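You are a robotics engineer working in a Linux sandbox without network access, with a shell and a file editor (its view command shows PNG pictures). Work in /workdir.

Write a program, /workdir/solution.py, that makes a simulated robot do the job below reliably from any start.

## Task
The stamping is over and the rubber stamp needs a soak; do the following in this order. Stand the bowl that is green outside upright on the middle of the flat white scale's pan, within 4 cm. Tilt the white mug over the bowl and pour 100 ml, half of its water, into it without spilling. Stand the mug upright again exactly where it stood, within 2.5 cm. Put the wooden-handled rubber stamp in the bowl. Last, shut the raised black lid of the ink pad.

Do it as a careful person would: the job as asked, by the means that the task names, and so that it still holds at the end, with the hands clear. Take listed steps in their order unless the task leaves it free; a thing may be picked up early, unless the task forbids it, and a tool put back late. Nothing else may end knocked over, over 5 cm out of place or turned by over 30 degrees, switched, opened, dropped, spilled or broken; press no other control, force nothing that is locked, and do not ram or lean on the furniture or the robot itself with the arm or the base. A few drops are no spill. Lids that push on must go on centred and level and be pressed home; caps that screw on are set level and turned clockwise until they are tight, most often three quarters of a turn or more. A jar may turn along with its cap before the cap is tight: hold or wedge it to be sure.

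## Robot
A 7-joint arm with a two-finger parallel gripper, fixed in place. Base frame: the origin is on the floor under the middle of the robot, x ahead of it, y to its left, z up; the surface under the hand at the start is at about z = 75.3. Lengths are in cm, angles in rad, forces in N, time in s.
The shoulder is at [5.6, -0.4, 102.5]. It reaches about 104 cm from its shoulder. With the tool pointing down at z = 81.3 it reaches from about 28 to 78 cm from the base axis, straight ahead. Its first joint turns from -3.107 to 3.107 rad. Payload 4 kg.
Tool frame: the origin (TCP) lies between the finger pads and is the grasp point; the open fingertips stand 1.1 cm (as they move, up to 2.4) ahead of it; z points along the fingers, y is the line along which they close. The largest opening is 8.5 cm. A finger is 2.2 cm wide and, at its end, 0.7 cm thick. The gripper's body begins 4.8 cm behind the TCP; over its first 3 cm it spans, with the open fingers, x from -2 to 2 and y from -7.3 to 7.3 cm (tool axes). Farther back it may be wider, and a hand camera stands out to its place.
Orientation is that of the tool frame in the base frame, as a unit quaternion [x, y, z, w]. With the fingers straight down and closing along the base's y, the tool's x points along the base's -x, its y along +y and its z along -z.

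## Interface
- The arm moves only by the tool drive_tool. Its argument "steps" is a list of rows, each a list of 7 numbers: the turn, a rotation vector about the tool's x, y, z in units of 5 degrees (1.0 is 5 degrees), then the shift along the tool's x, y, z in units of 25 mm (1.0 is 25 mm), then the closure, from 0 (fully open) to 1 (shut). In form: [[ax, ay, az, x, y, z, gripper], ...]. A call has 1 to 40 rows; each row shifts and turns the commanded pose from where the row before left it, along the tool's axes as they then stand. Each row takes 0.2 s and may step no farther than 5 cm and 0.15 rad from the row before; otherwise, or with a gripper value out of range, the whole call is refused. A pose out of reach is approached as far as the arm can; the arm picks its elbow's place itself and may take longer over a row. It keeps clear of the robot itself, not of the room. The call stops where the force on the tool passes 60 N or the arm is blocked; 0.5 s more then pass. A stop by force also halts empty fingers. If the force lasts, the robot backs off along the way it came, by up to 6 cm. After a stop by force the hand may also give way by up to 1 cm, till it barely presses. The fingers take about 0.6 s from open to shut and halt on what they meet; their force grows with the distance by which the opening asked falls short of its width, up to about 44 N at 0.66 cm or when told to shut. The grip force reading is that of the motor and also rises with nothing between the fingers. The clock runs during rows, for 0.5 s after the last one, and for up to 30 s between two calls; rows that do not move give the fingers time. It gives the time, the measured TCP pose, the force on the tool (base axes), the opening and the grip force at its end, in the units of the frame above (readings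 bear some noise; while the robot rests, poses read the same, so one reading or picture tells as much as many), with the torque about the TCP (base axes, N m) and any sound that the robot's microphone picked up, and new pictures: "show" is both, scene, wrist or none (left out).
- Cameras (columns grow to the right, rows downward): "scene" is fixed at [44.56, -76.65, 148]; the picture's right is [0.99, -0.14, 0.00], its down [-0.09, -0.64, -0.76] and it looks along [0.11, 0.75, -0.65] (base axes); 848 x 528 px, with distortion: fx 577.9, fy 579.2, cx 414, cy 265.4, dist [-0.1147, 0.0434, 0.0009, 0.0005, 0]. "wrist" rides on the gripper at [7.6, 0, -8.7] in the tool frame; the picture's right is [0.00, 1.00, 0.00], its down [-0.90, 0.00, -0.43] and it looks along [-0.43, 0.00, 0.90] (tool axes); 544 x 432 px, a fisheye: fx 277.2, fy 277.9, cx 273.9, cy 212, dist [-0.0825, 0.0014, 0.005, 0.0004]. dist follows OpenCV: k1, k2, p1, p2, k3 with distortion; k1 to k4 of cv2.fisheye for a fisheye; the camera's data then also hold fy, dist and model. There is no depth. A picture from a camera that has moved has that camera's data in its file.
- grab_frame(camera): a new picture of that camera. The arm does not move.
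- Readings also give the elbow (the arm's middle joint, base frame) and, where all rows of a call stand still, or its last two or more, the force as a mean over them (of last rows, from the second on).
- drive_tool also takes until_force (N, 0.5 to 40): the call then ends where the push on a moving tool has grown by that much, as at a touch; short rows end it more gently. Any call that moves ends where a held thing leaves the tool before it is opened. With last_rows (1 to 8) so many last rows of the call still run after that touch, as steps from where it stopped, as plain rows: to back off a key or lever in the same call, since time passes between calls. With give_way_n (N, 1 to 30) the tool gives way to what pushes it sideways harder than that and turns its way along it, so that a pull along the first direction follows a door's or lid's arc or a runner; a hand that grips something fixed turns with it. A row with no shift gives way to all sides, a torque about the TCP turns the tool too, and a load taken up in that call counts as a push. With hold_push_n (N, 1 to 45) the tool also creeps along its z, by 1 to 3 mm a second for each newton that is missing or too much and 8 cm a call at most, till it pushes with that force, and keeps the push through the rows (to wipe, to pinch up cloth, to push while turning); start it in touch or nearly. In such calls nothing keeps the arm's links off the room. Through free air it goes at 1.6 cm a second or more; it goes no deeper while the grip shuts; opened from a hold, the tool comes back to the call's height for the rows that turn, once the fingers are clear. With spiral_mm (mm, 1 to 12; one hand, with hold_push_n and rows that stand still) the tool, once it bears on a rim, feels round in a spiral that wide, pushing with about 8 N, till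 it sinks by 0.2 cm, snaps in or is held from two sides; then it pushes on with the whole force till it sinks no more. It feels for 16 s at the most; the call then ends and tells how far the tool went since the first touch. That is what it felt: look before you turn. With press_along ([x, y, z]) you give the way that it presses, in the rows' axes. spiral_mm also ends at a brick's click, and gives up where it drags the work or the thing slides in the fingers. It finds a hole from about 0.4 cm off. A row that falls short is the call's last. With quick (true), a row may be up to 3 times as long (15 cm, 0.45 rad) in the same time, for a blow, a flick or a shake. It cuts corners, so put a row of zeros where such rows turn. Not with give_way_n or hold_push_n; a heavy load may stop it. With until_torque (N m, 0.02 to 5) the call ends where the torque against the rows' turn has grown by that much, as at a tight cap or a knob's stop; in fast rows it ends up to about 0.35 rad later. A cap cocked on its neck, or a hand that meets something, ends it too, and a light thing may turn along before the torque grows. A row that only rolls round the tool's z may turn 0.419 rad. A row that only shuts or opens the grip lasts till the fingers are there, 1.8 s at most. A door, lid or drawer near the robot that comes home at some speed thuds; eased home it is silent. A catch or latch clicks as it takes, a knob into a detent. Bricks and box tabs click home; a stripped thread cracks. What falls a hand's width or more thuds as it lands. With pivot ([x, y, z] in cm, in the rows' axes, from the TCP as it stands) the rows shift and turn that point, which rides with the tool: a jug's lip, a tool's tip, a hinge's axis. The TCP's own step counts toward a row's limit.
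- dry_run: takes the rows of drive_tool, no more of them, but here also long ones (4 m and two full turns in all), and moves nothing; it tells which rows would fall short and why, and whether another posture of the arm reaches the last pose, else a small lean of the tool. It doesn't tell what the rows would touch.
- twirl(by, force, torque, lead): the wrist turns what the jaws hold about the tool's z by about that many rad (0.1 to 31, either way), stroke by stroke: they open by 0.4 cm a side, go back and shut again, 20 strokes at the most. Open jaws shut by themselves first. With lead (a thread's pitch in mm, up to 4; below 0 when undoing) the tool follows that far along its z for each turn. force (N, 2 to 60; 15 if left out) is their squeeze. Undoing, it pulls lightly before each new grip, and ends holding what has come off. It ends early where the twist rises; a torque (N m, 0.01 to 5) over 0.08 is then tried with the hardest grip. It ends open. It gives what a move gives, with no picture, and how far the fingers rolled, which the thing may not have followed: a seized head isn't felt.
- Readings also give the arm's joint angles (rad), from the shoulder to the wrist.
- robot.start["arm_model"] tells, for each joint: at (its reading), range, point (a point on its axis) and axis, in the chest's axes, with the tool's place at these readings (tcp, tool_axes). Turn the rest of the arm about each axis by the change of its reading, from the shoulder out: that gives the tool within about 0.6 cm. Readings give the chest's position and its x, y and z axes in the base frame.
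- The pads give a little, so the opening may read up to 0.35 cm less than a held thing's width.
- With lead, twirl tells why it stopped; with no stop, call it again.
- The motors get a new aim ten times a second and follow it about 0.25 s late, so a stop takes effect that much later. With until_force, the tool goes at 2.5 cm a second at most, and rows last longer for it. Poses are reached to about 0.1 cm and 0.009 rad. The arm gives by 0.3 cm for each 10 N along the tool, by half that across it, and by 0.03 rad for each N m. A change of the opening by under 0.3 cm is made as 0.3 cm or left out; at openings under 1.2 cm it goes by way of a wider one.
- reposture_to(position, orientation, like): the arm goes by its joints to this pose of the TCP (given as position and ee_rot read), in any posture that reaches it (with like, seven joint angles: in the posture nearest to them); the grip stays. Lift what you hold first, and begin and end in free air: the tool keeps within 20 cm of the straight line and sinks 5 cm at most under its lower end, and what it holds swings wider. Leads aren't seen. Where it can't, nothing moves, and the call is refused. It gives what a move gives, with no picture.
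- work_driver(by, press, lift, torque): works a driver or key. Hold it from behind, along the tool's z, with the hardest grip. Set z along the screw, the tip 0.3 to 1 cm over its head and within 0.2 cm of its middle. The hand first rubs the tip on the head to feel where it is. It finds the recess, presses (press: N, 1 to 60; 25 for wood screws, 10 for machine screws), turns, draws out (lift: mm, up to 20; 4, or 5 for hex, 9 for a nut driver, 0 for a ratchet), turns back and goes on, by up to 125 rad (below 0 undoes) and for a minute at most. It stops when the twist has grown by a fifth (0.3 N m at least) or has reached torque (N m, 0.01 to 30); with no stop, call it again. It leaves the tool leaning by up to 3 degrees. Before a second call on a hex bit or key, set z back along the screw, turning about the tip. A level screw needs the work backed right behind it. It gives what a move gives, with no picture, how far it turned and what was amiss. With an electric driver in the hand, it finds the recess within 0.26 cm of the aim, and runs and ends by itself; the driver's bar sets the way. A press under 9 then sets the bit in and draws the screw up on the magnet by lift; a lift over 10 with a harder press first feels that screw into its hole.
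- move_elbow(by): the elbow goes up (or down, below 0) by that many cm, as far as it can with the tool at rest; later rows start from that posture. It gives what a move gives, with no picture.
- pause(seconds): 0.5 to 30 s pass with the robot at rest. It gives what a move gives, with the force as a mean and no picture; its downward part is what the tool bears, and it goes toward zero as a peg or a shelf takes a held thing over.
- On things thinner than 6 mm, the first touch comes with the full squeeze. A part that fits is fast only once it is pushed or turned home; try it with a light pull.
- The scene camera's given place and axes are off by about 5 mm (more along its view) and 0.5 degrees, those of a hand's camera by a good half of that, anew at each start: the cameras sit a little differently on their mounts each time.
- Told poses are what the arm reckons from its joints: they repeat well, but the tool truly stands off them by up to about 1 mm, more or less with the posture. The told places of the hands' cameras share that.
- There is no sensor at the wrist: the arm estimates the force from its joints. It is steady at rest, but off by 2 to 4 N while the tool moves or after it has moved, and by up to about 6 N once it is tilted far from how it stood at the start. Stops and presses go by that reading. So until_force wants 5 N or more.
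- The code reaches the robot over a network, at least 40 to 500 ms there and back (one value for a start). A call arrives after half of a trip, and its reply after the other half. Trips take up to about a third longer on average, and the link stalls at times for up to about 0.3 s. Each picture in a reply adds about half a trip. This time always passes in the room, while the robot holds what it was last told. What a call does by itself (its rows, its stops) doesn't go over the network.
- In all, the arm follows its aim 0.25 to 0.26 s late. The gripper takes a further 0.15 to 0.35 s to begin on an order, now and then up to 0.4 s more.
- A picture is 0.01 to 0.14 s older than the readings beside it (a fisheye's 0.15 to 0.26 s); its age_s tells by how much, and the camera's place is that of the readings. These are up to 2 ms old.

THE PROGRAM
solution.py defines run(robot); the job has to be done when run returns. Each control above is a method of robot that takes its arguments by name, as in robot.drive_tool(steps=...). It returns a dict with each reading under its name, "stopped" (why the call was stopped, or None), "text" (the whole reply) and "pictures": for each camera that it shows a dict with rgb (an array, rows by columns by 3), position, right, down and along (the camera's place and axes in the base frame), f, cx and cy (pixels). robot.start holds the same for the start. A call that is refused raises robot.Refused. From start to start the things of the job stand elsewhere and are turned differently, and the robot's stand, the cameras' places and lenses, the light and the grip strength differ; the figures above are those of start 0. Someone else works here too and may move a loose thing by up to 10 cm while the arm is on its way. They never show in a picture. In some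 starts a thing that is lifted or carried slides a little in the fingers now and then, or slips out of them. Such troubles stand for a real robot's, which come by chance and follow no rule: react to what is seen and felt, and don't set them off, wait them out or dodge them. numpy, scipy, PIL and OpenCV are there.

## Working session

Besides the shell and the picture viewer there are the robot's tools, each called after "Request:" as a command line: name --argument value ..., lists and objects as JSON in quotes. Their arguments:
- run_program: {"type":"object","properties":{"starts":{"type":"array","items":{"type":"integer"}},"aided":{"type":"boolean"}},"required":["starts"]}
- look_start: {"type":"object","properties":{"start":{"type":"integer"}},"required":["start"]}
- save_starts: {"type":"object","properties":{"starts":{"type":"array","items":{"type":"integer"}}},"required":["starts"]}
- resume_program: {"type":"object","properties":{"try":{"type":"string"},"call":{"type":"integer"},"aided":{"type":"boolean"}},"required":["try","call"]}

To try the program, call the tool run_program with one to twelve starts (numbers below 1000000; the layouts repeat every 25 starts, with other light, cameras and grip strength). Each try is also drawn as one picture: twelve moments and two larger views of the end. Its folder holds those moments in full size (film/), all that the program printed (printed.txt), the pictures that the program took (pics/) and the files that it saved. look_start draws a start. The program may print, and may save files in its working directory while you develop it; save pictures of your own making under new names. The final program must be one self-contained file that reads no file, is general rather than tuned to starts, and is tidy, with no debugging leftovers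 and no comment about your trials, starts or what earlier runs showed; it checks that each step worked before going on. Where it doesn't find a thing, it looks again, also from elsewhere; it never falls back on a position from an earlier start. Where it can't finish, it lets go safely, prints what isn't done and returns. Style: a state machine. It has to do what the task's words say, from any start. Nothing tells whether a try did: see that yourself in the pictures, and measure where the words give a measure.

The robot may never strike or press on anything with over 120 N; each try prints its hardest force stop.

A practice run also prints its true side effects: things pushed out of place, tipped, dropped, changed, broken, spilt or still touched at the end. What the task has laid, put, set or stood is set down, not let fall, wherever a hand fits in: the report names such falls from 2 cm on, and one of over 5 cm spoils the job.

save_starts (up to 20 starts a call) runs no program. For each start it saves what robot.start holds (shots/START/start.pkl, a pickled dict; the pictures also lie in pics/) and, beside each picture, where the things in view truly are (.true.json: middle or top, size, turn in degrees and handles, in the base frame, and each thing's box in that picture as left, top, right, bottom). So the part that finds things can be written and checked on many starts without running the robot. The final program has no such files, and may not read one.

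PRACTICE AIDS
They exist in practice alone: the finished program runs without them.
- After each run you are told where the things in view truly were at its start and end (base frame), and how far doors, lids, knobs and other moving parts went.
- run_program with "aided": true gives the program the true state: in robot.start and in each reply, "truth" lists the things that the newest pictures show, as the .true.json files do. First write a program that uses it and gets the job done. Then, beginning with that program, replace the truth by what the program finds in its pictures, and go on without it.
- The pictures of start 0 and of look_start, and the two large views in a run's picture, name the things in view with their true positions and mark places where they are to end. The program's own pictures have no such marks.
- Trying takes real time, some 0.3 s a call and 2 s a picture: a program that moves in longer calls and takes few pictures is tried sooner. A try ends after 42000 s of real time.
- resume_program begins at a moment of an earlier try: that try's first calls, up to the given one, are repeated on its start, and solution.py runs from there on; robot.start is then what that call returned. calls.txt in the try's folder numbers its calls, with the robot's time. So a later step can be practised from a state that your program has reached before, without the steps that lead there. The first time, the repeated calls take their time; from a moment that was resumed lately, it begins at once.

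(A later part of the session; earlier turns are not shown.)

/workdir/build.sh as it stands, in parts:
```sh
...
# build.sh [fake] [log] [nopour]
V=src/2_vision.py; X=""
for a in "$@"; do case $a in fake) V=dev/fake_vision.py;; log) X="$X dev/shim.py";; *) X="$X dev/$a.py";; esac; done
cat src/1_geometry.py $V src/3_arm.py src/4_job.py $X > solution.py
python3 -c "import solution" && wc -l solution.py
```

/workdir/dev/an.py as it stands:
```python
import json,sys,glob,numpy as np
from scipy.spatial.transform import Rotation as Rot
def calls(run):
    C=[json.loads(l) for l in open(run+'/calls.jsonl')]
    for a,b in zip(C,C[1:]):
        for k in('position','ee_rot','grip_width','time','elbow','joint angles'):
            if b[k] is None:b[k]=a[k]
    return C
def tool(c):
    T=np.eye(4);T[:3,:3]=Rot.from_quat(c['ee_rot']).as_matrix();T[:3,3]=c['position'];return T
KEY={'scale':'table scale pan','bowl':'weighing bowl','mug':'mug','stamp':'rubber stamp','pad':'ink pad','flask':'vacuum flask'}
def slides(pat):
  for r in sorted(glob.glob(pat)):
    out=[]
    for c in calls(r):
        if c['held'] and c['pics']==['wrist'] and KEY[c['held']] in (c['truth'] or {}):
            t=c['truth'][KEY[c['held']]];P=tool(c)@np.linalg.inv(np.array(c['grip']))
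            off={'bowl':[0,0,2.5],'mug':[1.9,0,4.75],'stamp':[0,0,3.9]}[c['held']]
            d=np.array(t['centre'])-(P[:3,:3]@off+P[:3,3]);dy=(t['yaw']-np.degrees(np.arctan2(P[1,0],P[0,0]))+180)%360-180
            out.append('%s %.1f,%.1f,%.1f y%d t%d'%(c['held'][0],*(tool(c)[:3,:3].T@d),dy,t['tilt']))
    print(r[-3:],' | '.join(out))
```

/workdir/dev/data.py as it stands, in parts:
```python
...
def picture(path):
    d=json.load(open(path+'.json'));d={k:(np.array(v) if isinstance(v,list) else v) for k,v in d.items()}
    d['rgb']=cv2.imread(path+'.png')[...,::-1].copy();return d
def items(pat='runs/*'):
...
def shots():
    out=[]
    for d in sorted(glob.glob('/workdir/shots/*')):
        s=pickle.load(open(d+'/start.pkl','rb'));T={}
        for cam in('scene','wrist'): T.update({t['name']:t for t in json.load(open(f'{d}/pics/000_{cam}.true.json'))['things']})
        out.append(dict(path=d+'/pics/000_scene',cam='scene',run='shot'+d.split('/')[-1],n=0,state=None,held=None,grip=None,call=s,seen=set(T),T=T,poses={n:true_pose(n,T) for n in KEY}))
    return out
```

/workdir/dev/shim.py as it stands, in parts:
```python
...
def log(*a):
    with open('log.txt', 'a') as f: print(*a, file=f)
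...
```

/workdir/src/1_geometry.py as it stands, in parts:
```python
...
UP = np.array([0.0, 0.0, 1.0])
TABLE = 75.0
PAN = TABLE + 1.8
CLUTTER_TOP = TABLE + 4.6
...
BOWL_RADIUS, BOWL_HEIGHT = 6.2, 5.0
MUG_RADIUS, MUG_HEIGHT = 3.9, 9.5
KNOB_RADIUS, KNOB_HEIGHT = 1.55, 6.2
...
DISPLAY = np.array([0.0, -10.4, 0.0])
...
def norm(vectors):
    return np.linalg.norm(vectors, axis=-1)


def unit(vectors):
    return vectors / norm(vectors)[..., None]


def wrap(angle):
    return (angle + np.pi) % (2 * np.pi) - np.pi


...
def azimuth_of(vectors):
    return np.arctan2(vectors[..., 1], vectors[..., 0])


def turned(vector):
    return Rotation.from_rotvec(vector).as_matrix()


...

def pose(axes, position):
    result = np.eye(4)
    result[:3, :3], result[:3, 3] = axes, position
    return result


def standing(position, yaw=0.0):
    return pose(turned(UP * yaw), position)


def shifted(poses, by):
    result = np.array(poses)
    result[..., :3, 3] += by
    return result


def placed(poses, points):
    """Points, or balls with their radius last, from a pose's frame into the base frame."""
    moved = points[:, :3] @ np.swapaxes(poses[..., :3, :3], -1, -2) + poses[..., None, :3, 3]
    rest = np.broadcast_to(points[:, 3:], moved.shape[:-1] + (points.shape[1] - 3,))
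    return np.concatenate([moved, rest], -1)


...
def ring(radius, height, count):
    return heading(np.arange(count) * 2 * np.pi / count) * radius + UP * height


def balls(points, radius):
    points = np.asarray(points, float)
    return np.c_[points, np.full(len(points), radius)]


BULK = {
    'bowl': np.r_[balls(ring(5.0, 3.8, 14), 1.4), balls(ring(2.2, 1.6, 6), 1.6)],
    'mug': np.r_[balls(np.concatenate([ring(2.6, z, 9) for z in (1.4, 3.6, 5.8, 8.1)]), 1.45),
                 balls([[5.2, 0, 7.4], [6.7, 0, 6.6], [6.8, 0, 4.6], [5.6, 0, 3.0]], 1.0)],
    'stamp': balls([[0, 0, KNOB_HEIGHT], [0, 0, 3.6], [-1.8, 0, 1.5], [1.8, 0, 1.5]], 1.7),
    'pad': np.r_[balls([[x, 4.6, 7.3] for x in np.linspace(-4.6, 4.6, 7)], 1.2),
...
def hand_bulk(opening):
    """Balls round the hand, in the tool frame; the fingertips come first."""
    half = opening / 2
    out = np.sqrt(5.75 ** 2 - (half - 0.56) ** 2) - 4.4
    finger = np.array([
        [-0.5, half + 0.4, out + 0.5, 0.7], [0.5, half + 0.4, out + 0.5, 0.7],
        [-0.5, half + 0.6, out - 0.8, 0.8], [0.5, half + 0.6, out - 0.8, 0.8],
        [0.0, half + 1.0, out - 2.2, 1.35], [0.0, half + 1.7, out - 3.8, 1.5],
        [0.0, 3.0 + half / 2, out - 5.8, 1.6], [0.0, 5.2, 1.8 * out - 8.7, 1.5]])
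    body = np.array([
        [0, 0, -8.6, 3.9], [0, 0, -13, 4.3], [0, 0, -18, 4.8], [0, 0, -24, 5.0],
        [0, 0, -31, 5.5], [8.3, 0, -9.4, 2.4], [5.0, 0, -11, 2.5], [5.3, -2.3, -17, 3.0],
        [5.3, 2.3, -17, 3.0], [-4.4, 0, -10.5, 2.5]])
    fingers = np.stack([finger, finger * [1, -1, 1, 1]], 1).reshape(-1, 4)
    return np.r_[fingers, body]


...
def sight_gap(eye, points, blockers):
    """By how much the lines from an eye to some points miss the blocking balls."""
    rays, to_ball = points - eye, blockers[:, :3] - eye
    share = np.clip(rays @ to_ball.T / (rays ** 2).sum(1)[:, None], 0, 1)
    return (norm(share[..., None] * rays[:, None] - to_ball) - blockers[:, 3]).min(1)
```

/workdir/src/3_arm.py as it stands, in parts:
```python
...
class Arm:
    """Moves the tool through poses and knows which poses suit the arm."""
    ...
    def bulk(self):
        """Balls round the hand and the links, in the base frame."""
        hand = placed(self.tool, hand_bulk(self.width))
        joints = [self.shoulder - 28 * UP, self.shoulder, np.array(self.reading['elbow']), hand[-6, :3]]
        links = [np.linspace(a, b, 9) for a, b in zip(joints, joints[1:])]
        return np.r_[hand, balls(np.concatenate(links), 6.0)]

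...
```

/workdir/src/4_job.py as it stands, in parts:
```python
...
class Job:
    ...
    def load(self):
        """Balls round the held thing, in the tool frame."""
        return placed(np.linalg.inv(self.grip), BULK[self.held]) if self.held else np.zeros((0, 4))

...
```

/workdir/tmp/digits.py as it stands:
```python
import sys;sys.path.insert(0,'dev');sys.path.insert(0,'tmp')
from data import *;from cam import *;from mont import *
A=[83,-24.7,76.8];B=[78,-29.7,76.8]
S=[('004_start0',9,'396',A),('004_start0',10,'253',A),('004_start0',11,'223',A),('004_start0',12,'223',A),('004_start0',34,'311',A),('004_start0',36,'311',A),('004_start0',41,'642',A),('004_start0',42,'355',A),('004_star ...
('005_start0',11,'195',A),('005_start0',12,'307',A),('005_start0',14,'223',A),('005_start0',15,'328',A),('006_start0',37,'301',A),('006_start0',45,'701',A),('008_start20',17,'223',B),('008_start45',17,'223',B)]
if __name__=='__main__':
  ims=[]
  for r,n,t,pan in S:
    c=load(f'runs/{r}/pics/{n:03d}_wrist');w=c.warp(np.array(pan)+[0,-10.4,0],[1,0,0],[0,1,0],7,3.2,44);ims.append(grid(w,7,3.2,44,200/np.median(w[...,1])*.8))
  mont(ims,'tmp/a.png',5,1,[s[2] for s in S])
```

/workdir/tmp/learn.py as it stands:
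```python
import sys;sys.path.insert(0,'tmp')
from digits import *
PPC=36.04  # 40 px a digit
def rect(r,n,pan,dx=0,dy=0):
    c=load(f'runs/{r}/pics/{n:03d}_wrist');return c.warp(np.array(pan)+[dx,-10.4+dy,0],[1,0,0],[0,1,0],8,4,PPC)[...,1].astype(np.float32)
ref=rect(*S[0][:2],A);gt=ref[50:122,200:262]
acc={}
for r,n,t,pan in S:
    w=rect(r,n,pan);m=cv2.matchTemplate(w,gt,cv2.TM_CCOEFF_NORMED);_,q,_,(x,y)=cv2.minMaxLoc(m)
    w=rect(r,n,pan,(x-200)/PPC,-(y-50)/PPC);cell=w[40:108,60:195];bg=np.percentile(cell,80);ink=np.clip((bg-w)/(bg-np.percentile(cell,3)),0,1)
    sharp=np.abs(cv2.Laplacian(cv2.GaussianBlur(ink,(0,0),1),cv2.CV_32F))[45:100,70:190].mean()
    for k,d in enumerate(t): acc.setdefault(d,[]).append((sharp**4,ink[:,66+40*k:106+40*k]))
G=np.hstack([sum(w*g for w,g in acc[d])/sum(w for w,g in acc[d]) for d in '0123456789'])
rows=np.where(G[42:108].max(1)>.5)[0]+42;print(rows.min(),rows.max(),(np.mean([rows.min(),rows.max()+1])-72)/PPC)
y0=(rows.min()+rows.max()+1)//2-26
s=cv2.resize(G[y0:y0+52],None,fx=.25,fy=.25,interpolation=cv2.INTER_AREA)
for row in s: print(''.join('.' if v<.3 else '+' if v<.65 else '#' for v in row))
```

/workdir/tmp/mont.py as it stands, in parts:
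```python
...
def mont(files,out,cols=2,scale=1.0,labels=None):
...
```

```bash
cd /workdir && python3 tmp/learn.py | tail -13 > tmp/glyphs.txt && cat > src/2_vision.py <<'E'

# ---------------------------------------------------------------- seeing

# A view's layers: lightness and two hues against the cloth, then how well each colour fits.
LIGHT, RED, BLUE, WHITE, WOOD, INK, GREEN, DARK = range(8)
CLOTH = np.array([4.2, -0.2, 0.37], np.float32)


def ramp(values, none, full):
    return np.clip((values - none) / (full - none), 0, 1)


def plane_across(axis):
    first = unit(np.cross(axis, [1.0, 0, 0] if abs(axis[0]) < 0.8 else [0, 1.0, 0]))
    return np.array([first, np.cross(axis, first)])


class View:
    """A picture with its camera. What the blocking balls hide reads as NaN."""

    def __init__(self, picture, blockers):
        self.eye = np.array(picture['position'], float)
        self.axes = np.array([picture['right'], picture['down'], picture['along']], float)
        self.focal = np.array([picture['f'], picture['fy']])
        self.centre = np.array([picture['cx'], picture['cy']])
        self.lens = np.array(picture['dist'], float)
        self.fisheye = picture['model'] == 'fisheye'
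        self.rgb = np.asarray(picture['rgb'], np.float32)
        self.layers = self.colour_layers()
        self.layers[self.hidden(blockers)] = np.nan

    def colour_layers(self):
        r, g, b = np.moveaxis(np.log(cv2.GaussianBlur(self.rgb, (0, 0), 0.7) + 4), -1, 0)
        tone, cloth = np.dstack([g, r - g, b - g]), CLOTH
        some = tone[::4, ::4].reshape(-1, 3)
        for _ in range(2):
            alike = some[(abs(some - cloth) < [0.7, 0.12, 0.09]).all(1)]
            cloth = np.median(alike, 0) if len(alike) > 300 else cloth
        light, red, blue = np.moveaxis(tone - cloth, -1, 0)
        white = (ramp(blue, -0.02, -0.11) * ramp(blue, -0.56, -0.42) * ramp(abs(red + 0.05), 0.32, 0.18)
                 * ramp(light, -0.5, 0.0))
        wood = ramp(red - blue, 0.36, 0.55) * ramp(abs(red - 0.2), 0.26, 0.14) * ramp(blue, -0.85, -0.68)
        green = ramp(red, -0.35, -0.6) * ramp(blue, -0.2, -0.45)
        return np.dstack([light, red, blue, white, wood, ramp(blue, 0.3, 0.47), green, ramp(light, 0.25, -0.35)])

    def hidden(self, blockers):
        mask = np.zeros(self.rgb.shape[:2], np.uint8)
        if self.fisheye:
            mask[:] = 1
            cv2.circle(mask, tuple(self.centre.round().astype(int).tolist()), int(0.95 * self.focal[0]), 0, -1)
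        for *middle, radius in blockers:
            ray = middle - self.eye
            if ray @ self.axes[2] > radius:
                rim = ring(radius / np.sqrt(ray @ ray - radius ** 2), 0, 16)[:, :2] @ plane_across(unit(ray))
                cv2.fillConvexPoly(mask, self.pixels(self.eye + unit(ray) + rim).round().astype(np.int32), 1)
        return mask > 0

    def pixels(self, points):
        local, k = (points - self.eye) @ self.axes.T, self.lens
        if self.fisheye:
            off_axis = norm(local[..., :2]) + 1e-9
            angle = np.minimum(np.arctan2(off_axis, local[..., 2]), 1.7)
            bent = angle * np.polyval([*k[3::-1], 1], angle ** 2)
            return local[..., :2] * (bent / off_axis)[..., None] * self.focal + self.centre
        flat = local[..., :2] / np.maximum(local[..., 2:], norm(local)[..., None] / 3)
        square = (flat ** 2).sum(-1)[..., None]
        bent = flat * (np.polyval([k[4], k[1], k[0], 1], square) + 2 * (flat @ k[[3, 2]])[..., None])
        return (bent + square * k[[3, 2]]) * self.focal + self.centre

    def sample(self, pixels):
        """The layers at a table of pixels."""
        where = np.clip(pixels, -9, 9000).astype(np.float32)
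        return cv2.remap(self.layers, where, None, cv2.INTER_LINEAR, borderValue=(np.nan,) * 4)


class Model:
    """A thing as convex parts, each with a colour and a number of probes on its outline."""

    def __init__(self, parts, core, distance, turns=(0,), rests=(np.eye(4),), green_rim=False):
        self.parts, self.core = parts, np.array(core, float)
        self.colour, self.middle = parts[-1][0], self.core.mean(0)
        self.distance, self.turns, self.rests, self.green_rim = distance, rad(turns), rests, green_rim

    def centre(self, place):
        return place[:3, :3] @ self.middle + place[:3, 3]

    def spun(self, place, turn):
        pivot = self.centre(place)
        return standing(pivot, turn) @ shifted(place, -pivot)

    def outline(self, place, eye):
        """Probes on the outline as seen from the eye: points, outward directions and colours."""
        centre = self.centre(place)
        plane, hulls = plane_across(unit(centre - eye)), []
        for _, points, _ in self.parts:
            rays = placed(place, points) - eye
            flat = rays @ plane.T * (norm(centre - eye) / (rays @ unit(centre - eye)))[:, None]
            corners = cv2.convexHull(flat.astype(np.float32))[:, 0].astype(float)
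            sides = np.roll(corners, -1, 0) - corners + 1e-9
            hulls.append((corners, sides, unit(sides[:, ::-1] * [1, -1])))
        probes = []
        for index, (colour, _, count) in enumerate(self.parts):
            corners, sides, normals = hulls[index]
            ends = np.cumsum(norm(sides))
            run = (np.arange(count) + 0.5) / count * ends[-1]
            side = np.searchsorted(ends, run)
            points = corners[side] + sides[side] * (1 - (ends[side] - run) / norm(sides)[side])[:, None]
            free = np.ones(count, bool)
            for other, (its_corners, _, its_normals) in enumerate(hulls):
                if other < index or other > index and self.parts[other][0] == colour:
                    beyond = (points + 0.3 * normals[side]) @ its_normals.T - (its_corners * its_normals).sum(1)
                    free &= beyond.max(1) > 0
            probes.append((centre + points[free] @ plane, normals[side][free] @ plane, np.full(free.sum(), colour)))
        return [np.concatenate(column) for column in zip(*probes)]

    def match(self, view, place, shifts, gap):
        """For each shift of the pose, how well the picture shows the thing, and how much of it."""
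        points, outward, colours = self.outline(place, view.eye)
        centre, probes = self.centre(place), np.arange(len(points))
        on = view.pixels(points)
        across = view.pixels(points + outward * gap) - on
        across *= np.maximum(1.6 / (norm(across) + 1e-9), 1)[:, None]
        slides = (view.pixels(centre + shifts) - view.pixels(centre))[:, None]
        inner, outer = view.sample(on - across + slides), view.sample(on + across + slides)
        edge, rough = (norm((inner - other)[..., :3] * [1, 2, 2]) for other in (outer, np.roll(inner, 1, 1)))
        edge = edge / (edge + 0.3) - 0.5 * np.nan_to_num(rough / (rough + 0.6))
        if self.green_rim:
            hues = (inner + outer) / 2 - view.sample(on + slides)
            edge = np.minimum(edge + np.tanh((hues[..., RED] + hues[..., BLUE]) / 0.12), 0.9)
        like = inner[:, probes, colours]
        marks = like * (0.75 * edge + 0.25 * (1 - outer[:, probes, colours]))
        seen = np.isfinite(marks).mean(1)
        core = view.sample(view.pixels(placed(place, self.core)) + slides)[..., self.colour]
        filled = np.nan_to_num(core, nan=0.8).mean(1)
        return np.nan_to_num(marks).mean(1) / (0.85 * seen + 0.15) * (0.4 + 0.6 * filled), seen

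    def slide(self, view, place, reach, step, gap):
        """The best score and pose among some shifts along the table."""
        steps = np.arange(-reach, reach + step / 2, step)
        shifts = np.stack(np.meshgrid(steps, steps, [0.0]), -1).reshape(-1, 3)
        scores = self.match(view, place, shifts, gap)[0]
        return scores.max(), shifted(place, shifts[scores.argmax()])

    def score(self, view, place, gap=0.3):
        return [value[0] for value in self.match(view, place, np.zeros((1, 3)), gap)]

    def fit(self, view, place, reach):
        """Bring a pose that is nearly right onto the picture."""
        for reach, step, gap, turn in ((reach, 0.3, 0.45, 6), (0.6, 0.15, 0.3, 2), (0.2, 0.05, 0.18, 0.6)):
            place = self.slide(view, place, reach, step, gap)[1]
            if len(self.turns) > 1:
                tries = [self.spun(place, rad(turn * k)) for k in (0, -1, 1, -2, 2, -3, 3)]
                place = max(tries, key=lambda one: self.score(view, one, gap)[0])
        return place


def box(xs, ys, zs):
    return np.stack(np.meshgrid(xs, ys, zs), -1).reshape(-1, 3).astype(float)


def swept(points, shape):
    return (points[:, None] + shape).reshape(-1, 3)


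def globe(radius, height):
    return np.concatenate([ring(radius * np.cos(a), height + radius * np.sin(a), 14) for a in np.linspace(-1.3, 1.3, 7)])


LYING = pose(turned([np.pi / 2, 0, 0]), [0, 3.6, 1.6])
MUG_BODY = (WHITE, swept(box([0], [0], [0.3, MUG_HEIGHT]), ring(MUG_RADIUS, 0, 36)), 44)
MUG_HANDLE = np.array([[3.9, 0, 8.2], [6.2, 0, 8.3], [7.4, 0, 7.2], [7.7, 0, 5.5], [7, 0, 3.6], [3.9, 0, 1.9]])
MODELS = {
    'scale': Model([(DARK, ring(0.8, 0, 12) + [5.5, -10.4, 0], 12),
                    (WHITE, swept(box([-6.5, 6.5], [-10.8, 7.2], [0]), ring(2.0, 0, 20)), 64)],
                   box([-6, 0, 6], [-8, -1.8, 4.4], [0]), 34, range(0, 360, 12)),
    'bowl': Model([(WHITE, ring(BOWL_RADIUS - 0.05, BOWL_HEIGHT, 60), 60)],
                  ring(4.6, BOWL_HEIGHT, 8), 25, green_rim=True),
    'mug': Model([(WHITE, swept(MUG_HANDLE, box([0], [-0.65, 0.65], [0])), 22), MUG_BODY],
                 np.r_[ring(2.2, 4, 4), ring(2.2, 8, 4)], 24, range(0, 360, 20)),
    'stamp': Model([(WOOD, globe(KNOB_RADIUS, KNOB_HEIGHT), 24), (WOOD, box([-3.1, 3.1], [-1.6, 1.6], [0.5, 2.2]), 32)],
                   [[0, 0, KNOB_HEIGHT], [0, 0, 3.6], [-1.2, 0, 1.7], [1.2, 0, 1.7]], 23,
                   range(0, 360, 20), (np.eye(4), LYING)),
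    'pad': Model([(DARK, swept(np.array([[0, 3.7, 1.6], [0, 4.95, 8.3]]), box([-5.5, 5.5], [0, 0.9], [0])), 30),
                  (INK, box([-5, 5], [-3.1, 3.1], [1.6]), 44)],
                 box([-2, 2], [-1.5, 1.5], [1.6]), 26, range(0, 360, 15)),
    'flask': Model([(GREEN, swept(box([0], [0], [1.5, 16]), ring(3.4, 0, 20)), 40)], box([0], [0], [4, 7, 10, 13]), 30),
}
GOOD_MATCH, CLOSE_UP = 0.3, 45.0


def ground(name, points, places):
    """The height on which a thing would stand at these points."""
    height = np.full(len(points), PAN if name == 'scale' else TABLE)
    if name != 'scale' and 'scale' in places:
        local = placed(np.linalg.inv(places['scale']), points)
        height[(abs(local[:, 0]) < 8.5) & (abs(local[:, 1] + 1.8) < 11)] = PAN
    if name == 'stamp' and 'bowl' in places:
        height[norm(points[:, :2] - places['bowl'][:2, 3]) < 4.5] = places['bowl'][2, 3] + 1.1
    return height


def grounded(name, place, places):
    foot = 0.0 if place[2, 2] > 0.7 else LYING[2, 3]
    return shifted(place, UP * (ground(name, MODELS[name].centre(place)[None], places)[0] + foot - place[2, 3]))


def candidates(name, view, places, around, within):
    """The poses that fit one picture best, out of all within some way of a point."""
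    model, steps = MODELS[name], np.arange(-within, within + 1, 1.5)
    spots = around * [1, 1, 0] + box(steps, steps, [0])
    spots = spots[(norm(spots - around * [1, 1, 0]) < within) & (norm(spots) > 15)]
    spots[:, 2] = ground(name, spots, places)
    tries = []
    for rest in model.rests:
        core = placed(rest, model.core)
        core[:, :2] -= core[:, :2].mean(0)
        filled = np.nan_to_num(view.sample(view.pixels(spots[:, None] + core))[..., model.colour]).mean(1)
        rough, left = [], filled > 0.45
        while left.any() and len(rough) < 120:
            spot = spots[np.argmax(filled * left)]
            left &= abs(spots - spot)[:, :2].max(1) > 4
            start = shifted(rest, spot - model.centre(rest) * [1, 1, 0])
            rough.append(max((model.slide(view, model.spun(start, turn), 4, 1, 0.9)
                              for turn in model.turns[:max(1, len(model.turns) // 2):2]), key=lambda hit: hit[0]))
        for _, start in sorted(rough, key=lambda hit: -hit[0])[:4]:
            start = grounded(name, start, places)
            tries += [model.slide(view, model.spun(start, turn), 2.4, 0.6, 0.6) for turn in model.turns]
    return [model.fit(view, place, 1.2) for _, place in sorted(tries, key=lambda hit: -hit[0])[:6]]


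def weigh_up(model, views, place):
    """A pose's score over all views, each of which may shift it by its camera's error."""
    total = weight = 0.0
    for view in views:
        distance = norm(place[:3, 3] - view.eye)
        score, there = model.slide(view, place, 0.6 if distance < CLOSE_UP else 1.5, 0.3, 0.35)
        share = model.score(view, there)[1] ** 2 * view.focal[0] / distance
        total, weight = total + score * share, weight + share
    return total / (weight + 0.3)


def track(name, view, place):
    """The fitted pose if the picture shows the thing about where it was, else None."""
    model = MODELS[name]
    if model.score(view, place)[1] < 0.35:
        return None
    place = model.fit(view, place, 1.8)
    return place if model.score(view, place)[0] > GOOD_MATCH else None


def find(name, views, places):
    """The thing's pose: within 14 cm of its known place if it has one, else anywhere in reach."""
    model = MODELS[name]
    around, within = (places[name][:3, 3], 14) if name in places else (np.zeros(3), 110)
    found = [place for view in views for place in candidates(name, view, places, around, within)]
    if name in places:
        found.append(model.fit(views[0], places[name], 2.4))
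    scores = [weigh_up(model, views, place) for place in found]
    return found[np.argmax(scores)] if max(scores, default=0) > GOOD_MATCH else None


def find_clutter(views, places):
    """Balls over the strongly coloured things that are no part of the job."""
    steps = np.arange(-110, 111, 2.0)
    spots = box(steps, steps, [CLUTTER_TOP - 1.5])
    for name in set(places) & set(BULK):
        spots = spots[norm(spots[:, :2] - places[name][:2, 3]) > 8]
    colourful = np.full(len(spots), np.nan)
    for view in views:
        hues = view.sample(view.pixels(spots[:, None]))[:, 0]
        colourful = np.fmin(colourful, np.max([abs(hues[:, RED]) / 0.45, hues[:, BLUE] / 0.2], 0))
    return balls(spots[(colourful > 1) & (norm(spots[:, :2]) < 110)], 1.5)


def ink_in_view(view, pad):
    """The share of the pad's cushion that shows, or NaN where the pad is out of view."""
    cushion = placed(pad, box(np.linspace(-4.5, 4.5, 12), np.linspace(-3, 3, 20), [1.6]))
    ink = view.sample(view.pixels(cushion[None]))[0, :, INK]
    return np.nanmean(ink) if np.isfinite(ink).mean() > 0.6 else np.nan


DIGITS = """
@@GLYPHS@@
"""
DIGIT_PITCH, FIRST_DIGIT = 1.11, -1.97


def read_display(view, scale):
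    """The three-digit number of grams on the display, or None where it is not plain."""
    glyphs = np.array([['.+#'.index(cell) for cell in row] for row in DIGITS.split()], np.float32)
    glyphs = cv2.GaussianBlur(cv2.resize(np.pad(glyphs, ((2, 2), (0, 0))), None, fx=2, fy=2), (0, 0), 1.0)
    cell = DIGIT_PITCH / 20
    across = FIRST_DIGIT + DIGIT_PITCH + (np.arange(96) - 47.5) * cell
    down = 0.05 - (np.arange(70) - 34.5) * cell
    pixels = view.pixels(placed(scale, DISPLAY + box(across, down, [0]))).reshape(70, 96, 2)
    ink = -cv2.remap(view.rgb[..., 1], pixels.astype(np.float32), None, cv2.INTER_CUBIC)
    fits = np.array([cv2.matchTemplate(ink, glyph, cv2.TM_CCOEFF_NORMED) for glyph in np.hsplit(glyphs, 10)])
    fits = np.array([cv2.dilate(fit, np.ones((3, 3), np.uint8)) for fit in fits])
    slots = np.array([fits[..., 20 * slot:20 * slot + 37] for slot in range(3)]).reshape(3, 10, -1)
    slots = slots[..., slots.max(1).sum(0).argmax()]
    second, best = np.sort(slots, 1)[:, -2:].T
    if best.min() < 0.7 or (best - second)[:2].min() < 0.015:
        return None
    return int(slots.argmax(1) @ [100, 10, 1])

E
python3 - <<'E'
s=open('src/2_vision.py').read().replace('@@GLYPHS@@',open('tmp/glyphs.txt').read().strip());open('src/2_vision.py','w').write(s)
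E
cat > dev/vis.py <<'E'
import sys;sys.path[:0]=['/workdir/dev','/workdir/tmp']
from data import *;from mont import mont
import types,time,warnings
S=types.ModuleType('S');exec(''.join(open(f).read() for f in sorted(glob.glob('/workdir/src/*.py'))),S.__dict__)
class FakeRobot:
    start=pickle.load(open('/workdir/shots/0/start.pkl','rb'))
def view(i):
    a=S.Arm(FakeRobot);a.reading=i['call'];b=a.bulk()
    if i['held']: b=np.r_[b,S.placed(a.tool@np.linalg.inv(np.array(i['grip'])),S.BULK[i['held']])]
    return S.View(picture(i['path']),b)
def draw(v,poses,gain=1.3):
    im=np.clip(v.rgb[...,::-1]*gain,0,255);im[np.isnan(v.layers[...,0])]+=[0,0,50];im=np.clip(im,0,255).astype(np.uint8).copy()
    for n,P in poses:
        if P is None:continue
        for u in v.pixels(S.MODELS[n].outline(P,v.eye)[0]):
            if abs(u).max()<3000:cv2.circle(im,tuple(np.round(u*8).astype(int).tolist()),8,(0,255,255),-1,cv2.LINE_AA,3)
    return im
def err(n,P,T):
    if P is None:return None
    dy=np.degrees(S.wrap(S.azimuth_of(P[:3,0])-S.azimuth_of(T[:3,0])))
    if n=='stamp':dy=(dy+90)%180-90
    if n in('bowl','flask'):dy=0
    return float(np.linalg.norm(P[:2,3]-T[:2,3])),float(dy)
E
python3 - <<'E'
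import sys;sys.path.insert(0,'dev')
from vis import *
I=[i for i in items() if i['run'].endswith('203')]
print([(k,i['state'],i['cam'][0]) for k,i in enumerate(I) if i['cam']=='wrist'])
ims=[]
for st,k in(('survey',0),('pick_bowl',1),('place_bowl',0),('pick_mug',0),('pick_stamp',1),('shut_lid',0)):
    i=[i for i in I if i['state']==st and i['cam']=='wrist'][k];ims.append(draw(view(i),i['poses'].items()))
mont(ims,'tmp/a.png',3,1)
E
```

```text
[(1, None, 'w'), (2, 'survey', 'w'), (4, 'check_bowl', 'w'), (6, 'check_bowl', 'w'), (8, 'pick_bowl', 'w'), (10, 'pick_bowl', 'w'), (12, 'place_bowl', 'w'), (14, 'check_bowl', 'w'), (16, 'check_bowl', 'w'), (18, 'check_mug', 'w'), (20, 'pick_mug', 'w'), (22, 'pick_mug', 'w'), (24, 'weigh', 'w'), (26, 'pour', 'w'), (28, 'weigh', 'w'), (30, 'check_mug', 'w'), (32, 'check_stamp', 'w'), (34, 'pick_stamp', 'w'), (36, 'pick_stamp', 'w'), (38, 'place_stamp', 'w'), (40, 'check_stamp', 'w'), (42, 'check_lid', 'w'), (43, 'check_lid', 'w'), (45, 'shut_lid', 'w'), (47, 'check_lid', 'w'), (48, 'review', 'w')]
```

View /workdir/tmp/a.png

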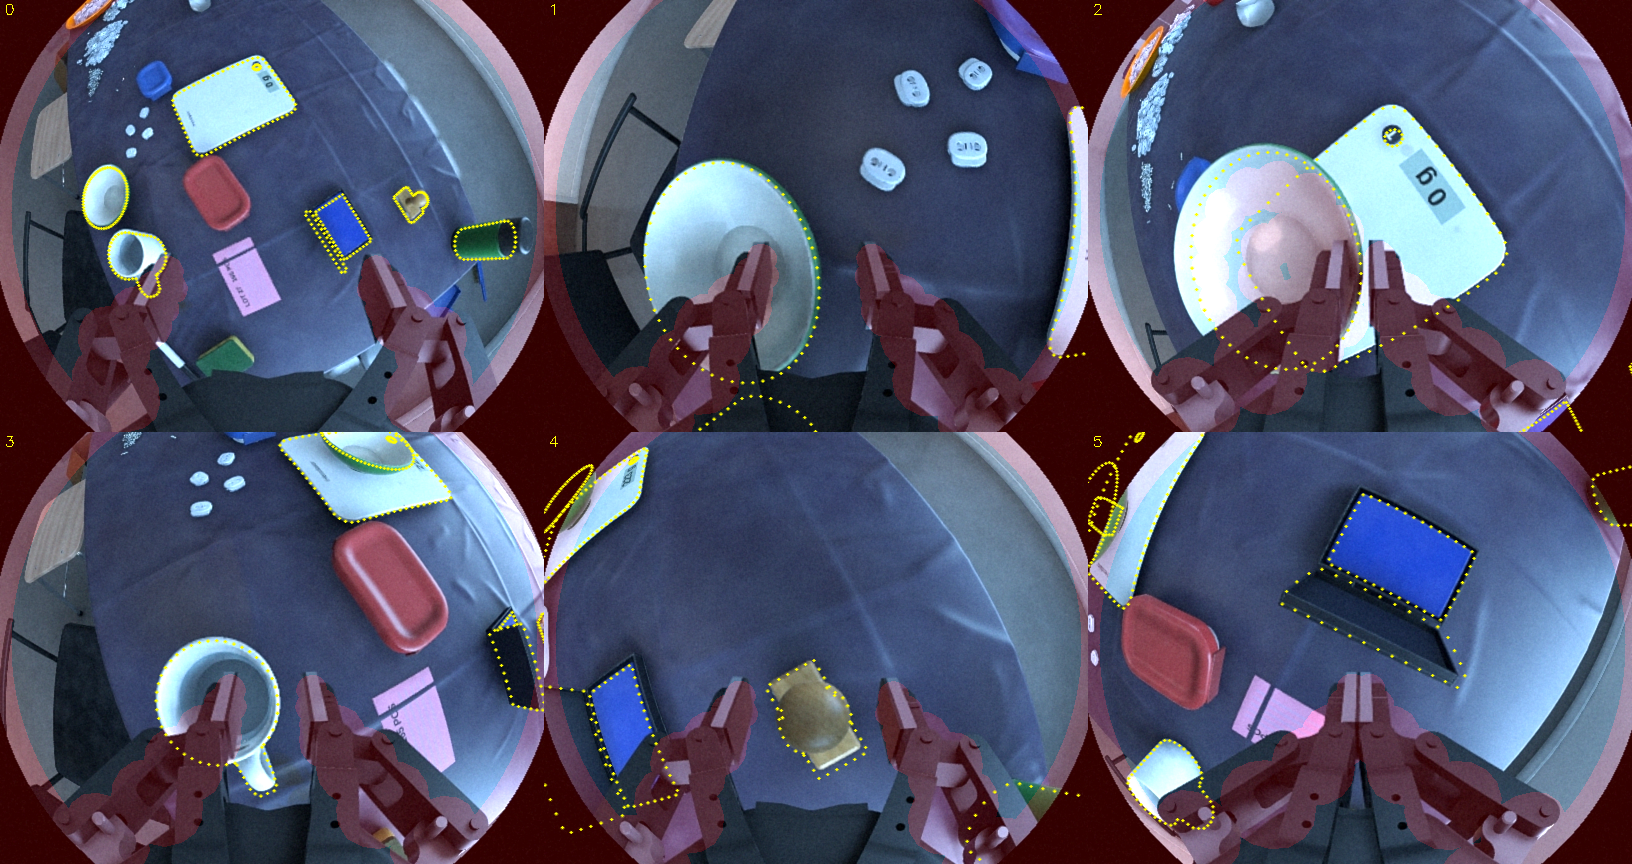

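```bash
cd /workdir && python3 - <<'E'
import re
p='src/1_geometry.py';s=open(p).read()
s=s.replace("[0.0, 3.0 + half / 2, out - 5.8, 1.6], [0.0, 5.2, 1.8 * out - 8.7, 1.5]])","[0.0, 3.0 + half / 2, out - 5.8, 1.6], [0.0, 5.2, 1.8 * out - 8.7, 1.5],\n        [0.5, 1.0 + 0.7 * half, out - 4.6, 1.5], [0.6, 1.1 + 0.3 * half, -6.0, 1.7]])")
s=s.replace("[0, 0, -8.6, 3.9], [0, 0, -13, 4.3]","[0.5, 0, -6.2, 1.7], [0, 0, -8.6, 3.9], [0, 0, -13, 4.3]")
s=s.replace('''    rays, to_ball = points - eye, blockers[:, :3] - eye
''','''    blockers = blockers[norm(blockers[:, :3] - eye) > blockers[:, 3] + 1.5]
    rays, to_ball = points - eye, blockers[:, :3] - eye
''')
open(p,'w').write(s)
p='src/2_vision.py';s=open(p).read()
s=s.replace("if ray @ self.axes[2] > radius:","if ray @ self.axes[2] > 1 and norm(ray) > radius + 1.5:").replace("0.95 * self.focal","0.98 * self.focal")
open(p,'w').write(s)
E
cat > tmp/ev1.py <<'E'
import sys;sys.path.insert(0,'dev')
from vis import *
from multiprocessing import Pool
cv2.setNumThreads(1)
I=items()
groups=[[i] for i in shots()]+[[i for i in I if i['run']==r and i['state']=='survey'][:2] for r in sorted({i['run'] for i in I})]
def one(g):
    V=[view(i) for i in g];places={};out=[];S.GOOD_MATCH=0.05
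    for n,m in S.MODELS.items():
        t=time.time();F=[p for v in V for p in S.candidates(n,v,places,np.zeros(3),110)];sc=[S.weigh_up(m,V,p) for p in F];T=g[-1]['poses'][n]
        if T is None: out.append('%s ?%.2f'%(n,max(sc,default=0)));continue
        E=[err(n,p,T) for p in F];right=[(s,e) for s,e in zip(sc,E) if e[0]<2.8 and abs(e[1])<35]
        flip=max([s for s,e in zip(sc,E) if e[0]<5 and abs(e[1])>=35],default=0);wrong=max([s for s,e in zip(sc,E) if e[0]>=5 or e[0]>2.8 and abs(e[1])<35],default=0)
        b=max(right,default=(0,(0,0)));out.append('%s%s %02d/%02d/%02d'%('!' if b[0]<max(flip,wrong,.3) else ' ',n[:2],b[0]*100,flip*100,wrong*100)+(' e%.1f'%b[1][0] if len(g)>1 else ''))
        places[n]=T;out[-1]+=' %.0fs'%(time.time()-t) if time.time()-t>2 else ''
    return g[0]['run'][-3:]+' '+' |'.join(out)
with Pool(2) as p: print('\n'.join(p.map(one,groups)))
E
time OMP_NUM_THREADS=1 OPENBLAS_NUM_THREADS=1 python3 tmp/ev1.py
```

```text
ot0  sc 59/59/00 3s | bo 64/00/39 | mu 71/69/00 | st 68/00/00 3s | pa 60/00/00 |!fl 00/00/10
ot1 !sc 00/00/20 3s |!bo 00/00/29 |!mu 00/00/33 | st 41/00/00 |!pa 00/00/09 |flask ?0.52
t10 !sc 00/00/22 3s |!bo 00/00/20 |!mu 00/00/33 |!st 34/34/00 | pa 31/00/14 | fl 51/00/00
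t11  sc 72/68/00 3s |!bo 00/00/28 |!mu 00/00/35 | st 70/00/00 | pa 55/00/00 |flask ?0.45
t12 !sc 00/00/25 3s |!bo 00/00/38 |!mu 00/00/31 | st 40/00/00 3s |!pa 00/00/16 | fl 56/00/42
120 !sc 00/00/21 3s |!bo 00/00/26 |!mu 00/00/36 | st 43/00/00 |!pa 19/13/10 | fl 51/00/29
t13  sc 66/64/00 3s |!bo 00/00/41 |!mu 00/00/35 | st 69/00/00 3s | pa 33/00/00 |flask ?0.53
t14 !sc 00/00/18 3s |!bo 00/00/16 |!mu 00/00/15 | st 45/00/00 | pa 34/00/00 | fl 52/00/35
145 !sc 00/00/20 3s |!bo 00/00/19 |!mu 00/00/34 | st 40/00/00 | pa 32/00/00 |flask ?0.49
t15 !sc 00/00/18 2s |!bo 00/00/19 |!mu 00/00/34 | st 49/00/00 | pa 34/18/00 |flask ?0.51
t16  sc 66/65/00 3s | bo 66/00/28 |!mu 70/71/00 | st 71/00/00 2s | pa 54/00/00 |flask ?0.37
t17 !sc 00/00/25 3s |!bo 00/00/27 |!mu 00/00/40 |!st 00/38/00 |!pa 00/00/00 |flask ?0.49
170  sc 70/68/00 3s |!bo 00/00/28 | mu 71/70/00 | st 67/00/00 | pa 46/00/00 |flask ?0.42
t18 !sc 00/00/24 3s |!bo 00/00/23 |!mu 00/00/32 | st 53/00/00 |!pa 00/00/07 |flask ?0.54
t19  sc 72/65/00 3s |!bo 00/00/28 |!mu 00/00/35 | st 49/00/00 3s | pa 40/22/00 |flask ?0.58
195  sc 60/59/00 2s | bo 65/00/42 |!mu 69/70/00 | st 73/00/00 | pa 53/40/00 |flask ?0.08
ot2  sc 73/67/00 3s |!bo 00/00/20 |!mu 00/00/34 | st 42/00/00 |!pa 00/00/14 |flask ?0.48
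t20 !sc 00/00/22 3s |!bo 00/00/18 |!mu 00/00/16 | st 53/00/00 | pa 32/23/00 |flask ?0.55
t21  sc 65/00/64 3s |!bo 00/00/65 |!mu 00/00/25 | st 60/00/00 | pa 34/30/00 |flask ?0.05
t22 !sc 00/00/21 3s |!bo 00/00/20 |!mu 00/00/25 |!st 00/34/00 |!pa 00/00/00 | fl 49/00/00
t23 !sc 00/00/22 3s |!bo 00/00/20 |!mu 00/00/31 | st 54/00/00 | pa 35/00/00 | fl 49/00/00
t24  sc 71/64/00 3s |!bo 00/00/29 |!mu 00/00/35 | st 54/00/00 | pa 54/00/00 |flask ?0.54
t25  sc 67/64/00 3s | bo 72/00/35 | mu 79/75/00 | st 68/00/00 | pa 44/40/00 |flask ?0.06
ot3 !sc 00/00/20 3s |!bo 00/00/21 |!mu 00/00/38 | st 46/00/00 | pa 31/00/00 |flask ?0.49
ot4  sc 69/67/00 | bo 70/00/27 |!mu 63/63/00 | st 55/00/00 2s | pa 46/29/00 |flask ?0.00
t45  sc 67/63/00 |!bo 00/00/31 |!mu 00/00/35 | st 63/00/00 2s | pa 59/42/00 | fl 40/00/00
ot5  sc 67/63/00 3s | bo 80/00/27 |!mu 54/54/00 | st 50/00/00 |!pa 22/14/00 | fl 51/00/00
ot6  sc 74/64/00 3s |!bo 00/00/26 |!mu 00/00/32 | st 55/00/00 3s | pa 58/47/00 |flask ?0.42
ot7  sc 72/69/00 3s | bo 69/00/41 | mu 70/69/00 | st 49/45/00 3s | pa 53/00/00 |flask ?0.47
t70  sc 72/00/69 3s |!bo 00/00/29 |!mu 00/00/38 | st 58/00/00 |!pa 26/13/00 |flask ?0.57
ot8 !sc 00/00/26 2s |!bo 00/00/34 |!mu 00/00/34 | st 45/00/00 |!pa 00/00/13 |flask ?0.65
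ot9 !sc 50/50/00 |!bo 00/00/22 |!mu 00/00/33 | st 48/00/00 |!pa 00/00/17 |flask ?0.55
t95 !sc 00/00/21 2s |!bo 00/00/24 |!mu 00/00/35 | st 41/00/00 | pa 36/00/00 |flask ?0.47
200  sc 66/65/50 e0.4 5s | bo 82/00/35 e0.6 |!mu 00/00/34 e0.0 3s | st 57/00/00 e0.6 | pa 41/29/15 e0.7 | fl 50/00/00 e0.6
201 !sc 55/55/19 e0.5 5s | bo 69/00/25 e0.4 |!mu 00/00/37 e0.0 3s | st 46/37/00 e0.5 | pa 35/24/14 e0.4 | fl 53/00/00 e0.2
203  sc 61/61/20 e0.7 6s | bo 80/00/29 e0.5 | mu 57/56/19 e0.5 3s | st 48/00/00 e0.8 | pa 41/32/00 e0.7 | fl 50/00/26 e1.2
205  sc 69/67/00 e1.1 5s | bo 76/00/37 e0.8 | mu 69/63/00 e0.7 2s | st 61/33/00 e0.9 | pa 45/34/00 e0.5 |flask ?0.18
206  sc 68/66/00 e1.0 5s | bo 74/00/25 e0.5 | mu 67/55/28 e0.5 3s | st 64/00/00 e1.3 3s | pa 53/00/00 e1.1 |flask ?0.48
207  sc 71/68/00 e0.7 6s | bo 75/00/26 e0.8 | mu 64/58/00 e0.6 3s | st 56/44/00 e0.7 | pa 45/33/00 e0.8 | fl 54/00/31 e0.5
208 !sc 61/61/21 e0.4 6s | bo 81/00/31 e0.5 | mu 69/58/00 e0.1 3s | st 53/00/00 e0.2 | pa 30/00/00 e0.5 |flask ?0.53
212  sc 65/65/30 e0.5 5s | bo 74/00/44 e0.3 | mu 60/50/36 e0.4 3s | st 60/00/00 e0.3 | pa 41/28/00 e0.3 |flask ?0.45
213  sc 68/65/00 e0.7 4s | bo 72/00/41 e0.5 | mu 73/55/18 e0.7 3s | st 66/00/27 e0.4 3s | pa 45/40/00 e0.6 |flask ?0.21
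218  sc 58/57/00 e1.0 5s | bo 71/00/27 e1.1 | mu 64/55/00 e0.3 3s | st 38/35/00 e0.4 3s | pa 51/38/00 e0.6 |flask ?0.58
220  sc 71/67/33 e0.5 6s | bo 77/00/23 e0.5 | mu 57/49/27 e0.3 3s | st 41/39/00 e0.3 |!pa 27/18/10 e0.2 |flask ?0.51
222  sc 67/63/22 e0.5 6s | bo 71/00/25 e0.5 | mu 68/62/25 e0.6 3s | st 59/00/00 e0.9 4s | pa 54/40/00 e1.4 | fl 49/00/00 e0.1
real	3m9.008s
user	5m46.543s
sys	0m1.181s
```

```bash
cd /workdir && python3 - <<'E'
import sys;sys.path.insert(0,'dev')
from vis import *
D={i['run']:i for i in shots()};ims=[]
for k in(1,12,18,21):
    i=D[f'shot{k}'];v=view(i);L=np.nan_to_num(v.layers)
    ims+=[draw(v,i['poses'].items()),(np.dstack([np.maximum(L[...,3],L[...,5]),np.maximum(L[...,3],L[...,4]),L[...,3]])*255).astype(np.uint8)]
    print(k,{n:np.round(S.MODELS[n].score(v,S.MODELS[n].fit(v,p,1.5)),2).tolist() for n,p in i['poses'].items() if p is not None})
mont(ims,'tmp/a.png',2,.75)
E
```

```text
1 {'scale': [0.61, 1.0], 'bowl': [0.82, 1.0], 'mug': [0.69, 1.0], 'stamp': [0.45, 1.0], 'pad': [0.2, 1.0]}
12 {'scale': [0.55, 1.0], 'bowl': [0.78, 1.0], 'mug': [0.69, 1.0], 'stamp': [0.42, 1.0], 'pad': [0.15, 1.0], 'flask': [0.6, 1.0]}
18 {'scale': [0.48, 1.0], 'bowl': [0.76, 1.0], 'mug': [0.67, 1.0], 'stamp': [0.51, 1.0], 'pad': [0.17, 1.0]}
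21 {'scale': [0.66, 1.0], 'bowl': [0.58, 1.0], 'mug': [0.69, 1.0], 'stamp': [0.6, 1.0], 'pad': [0.33, 1.0]}
```

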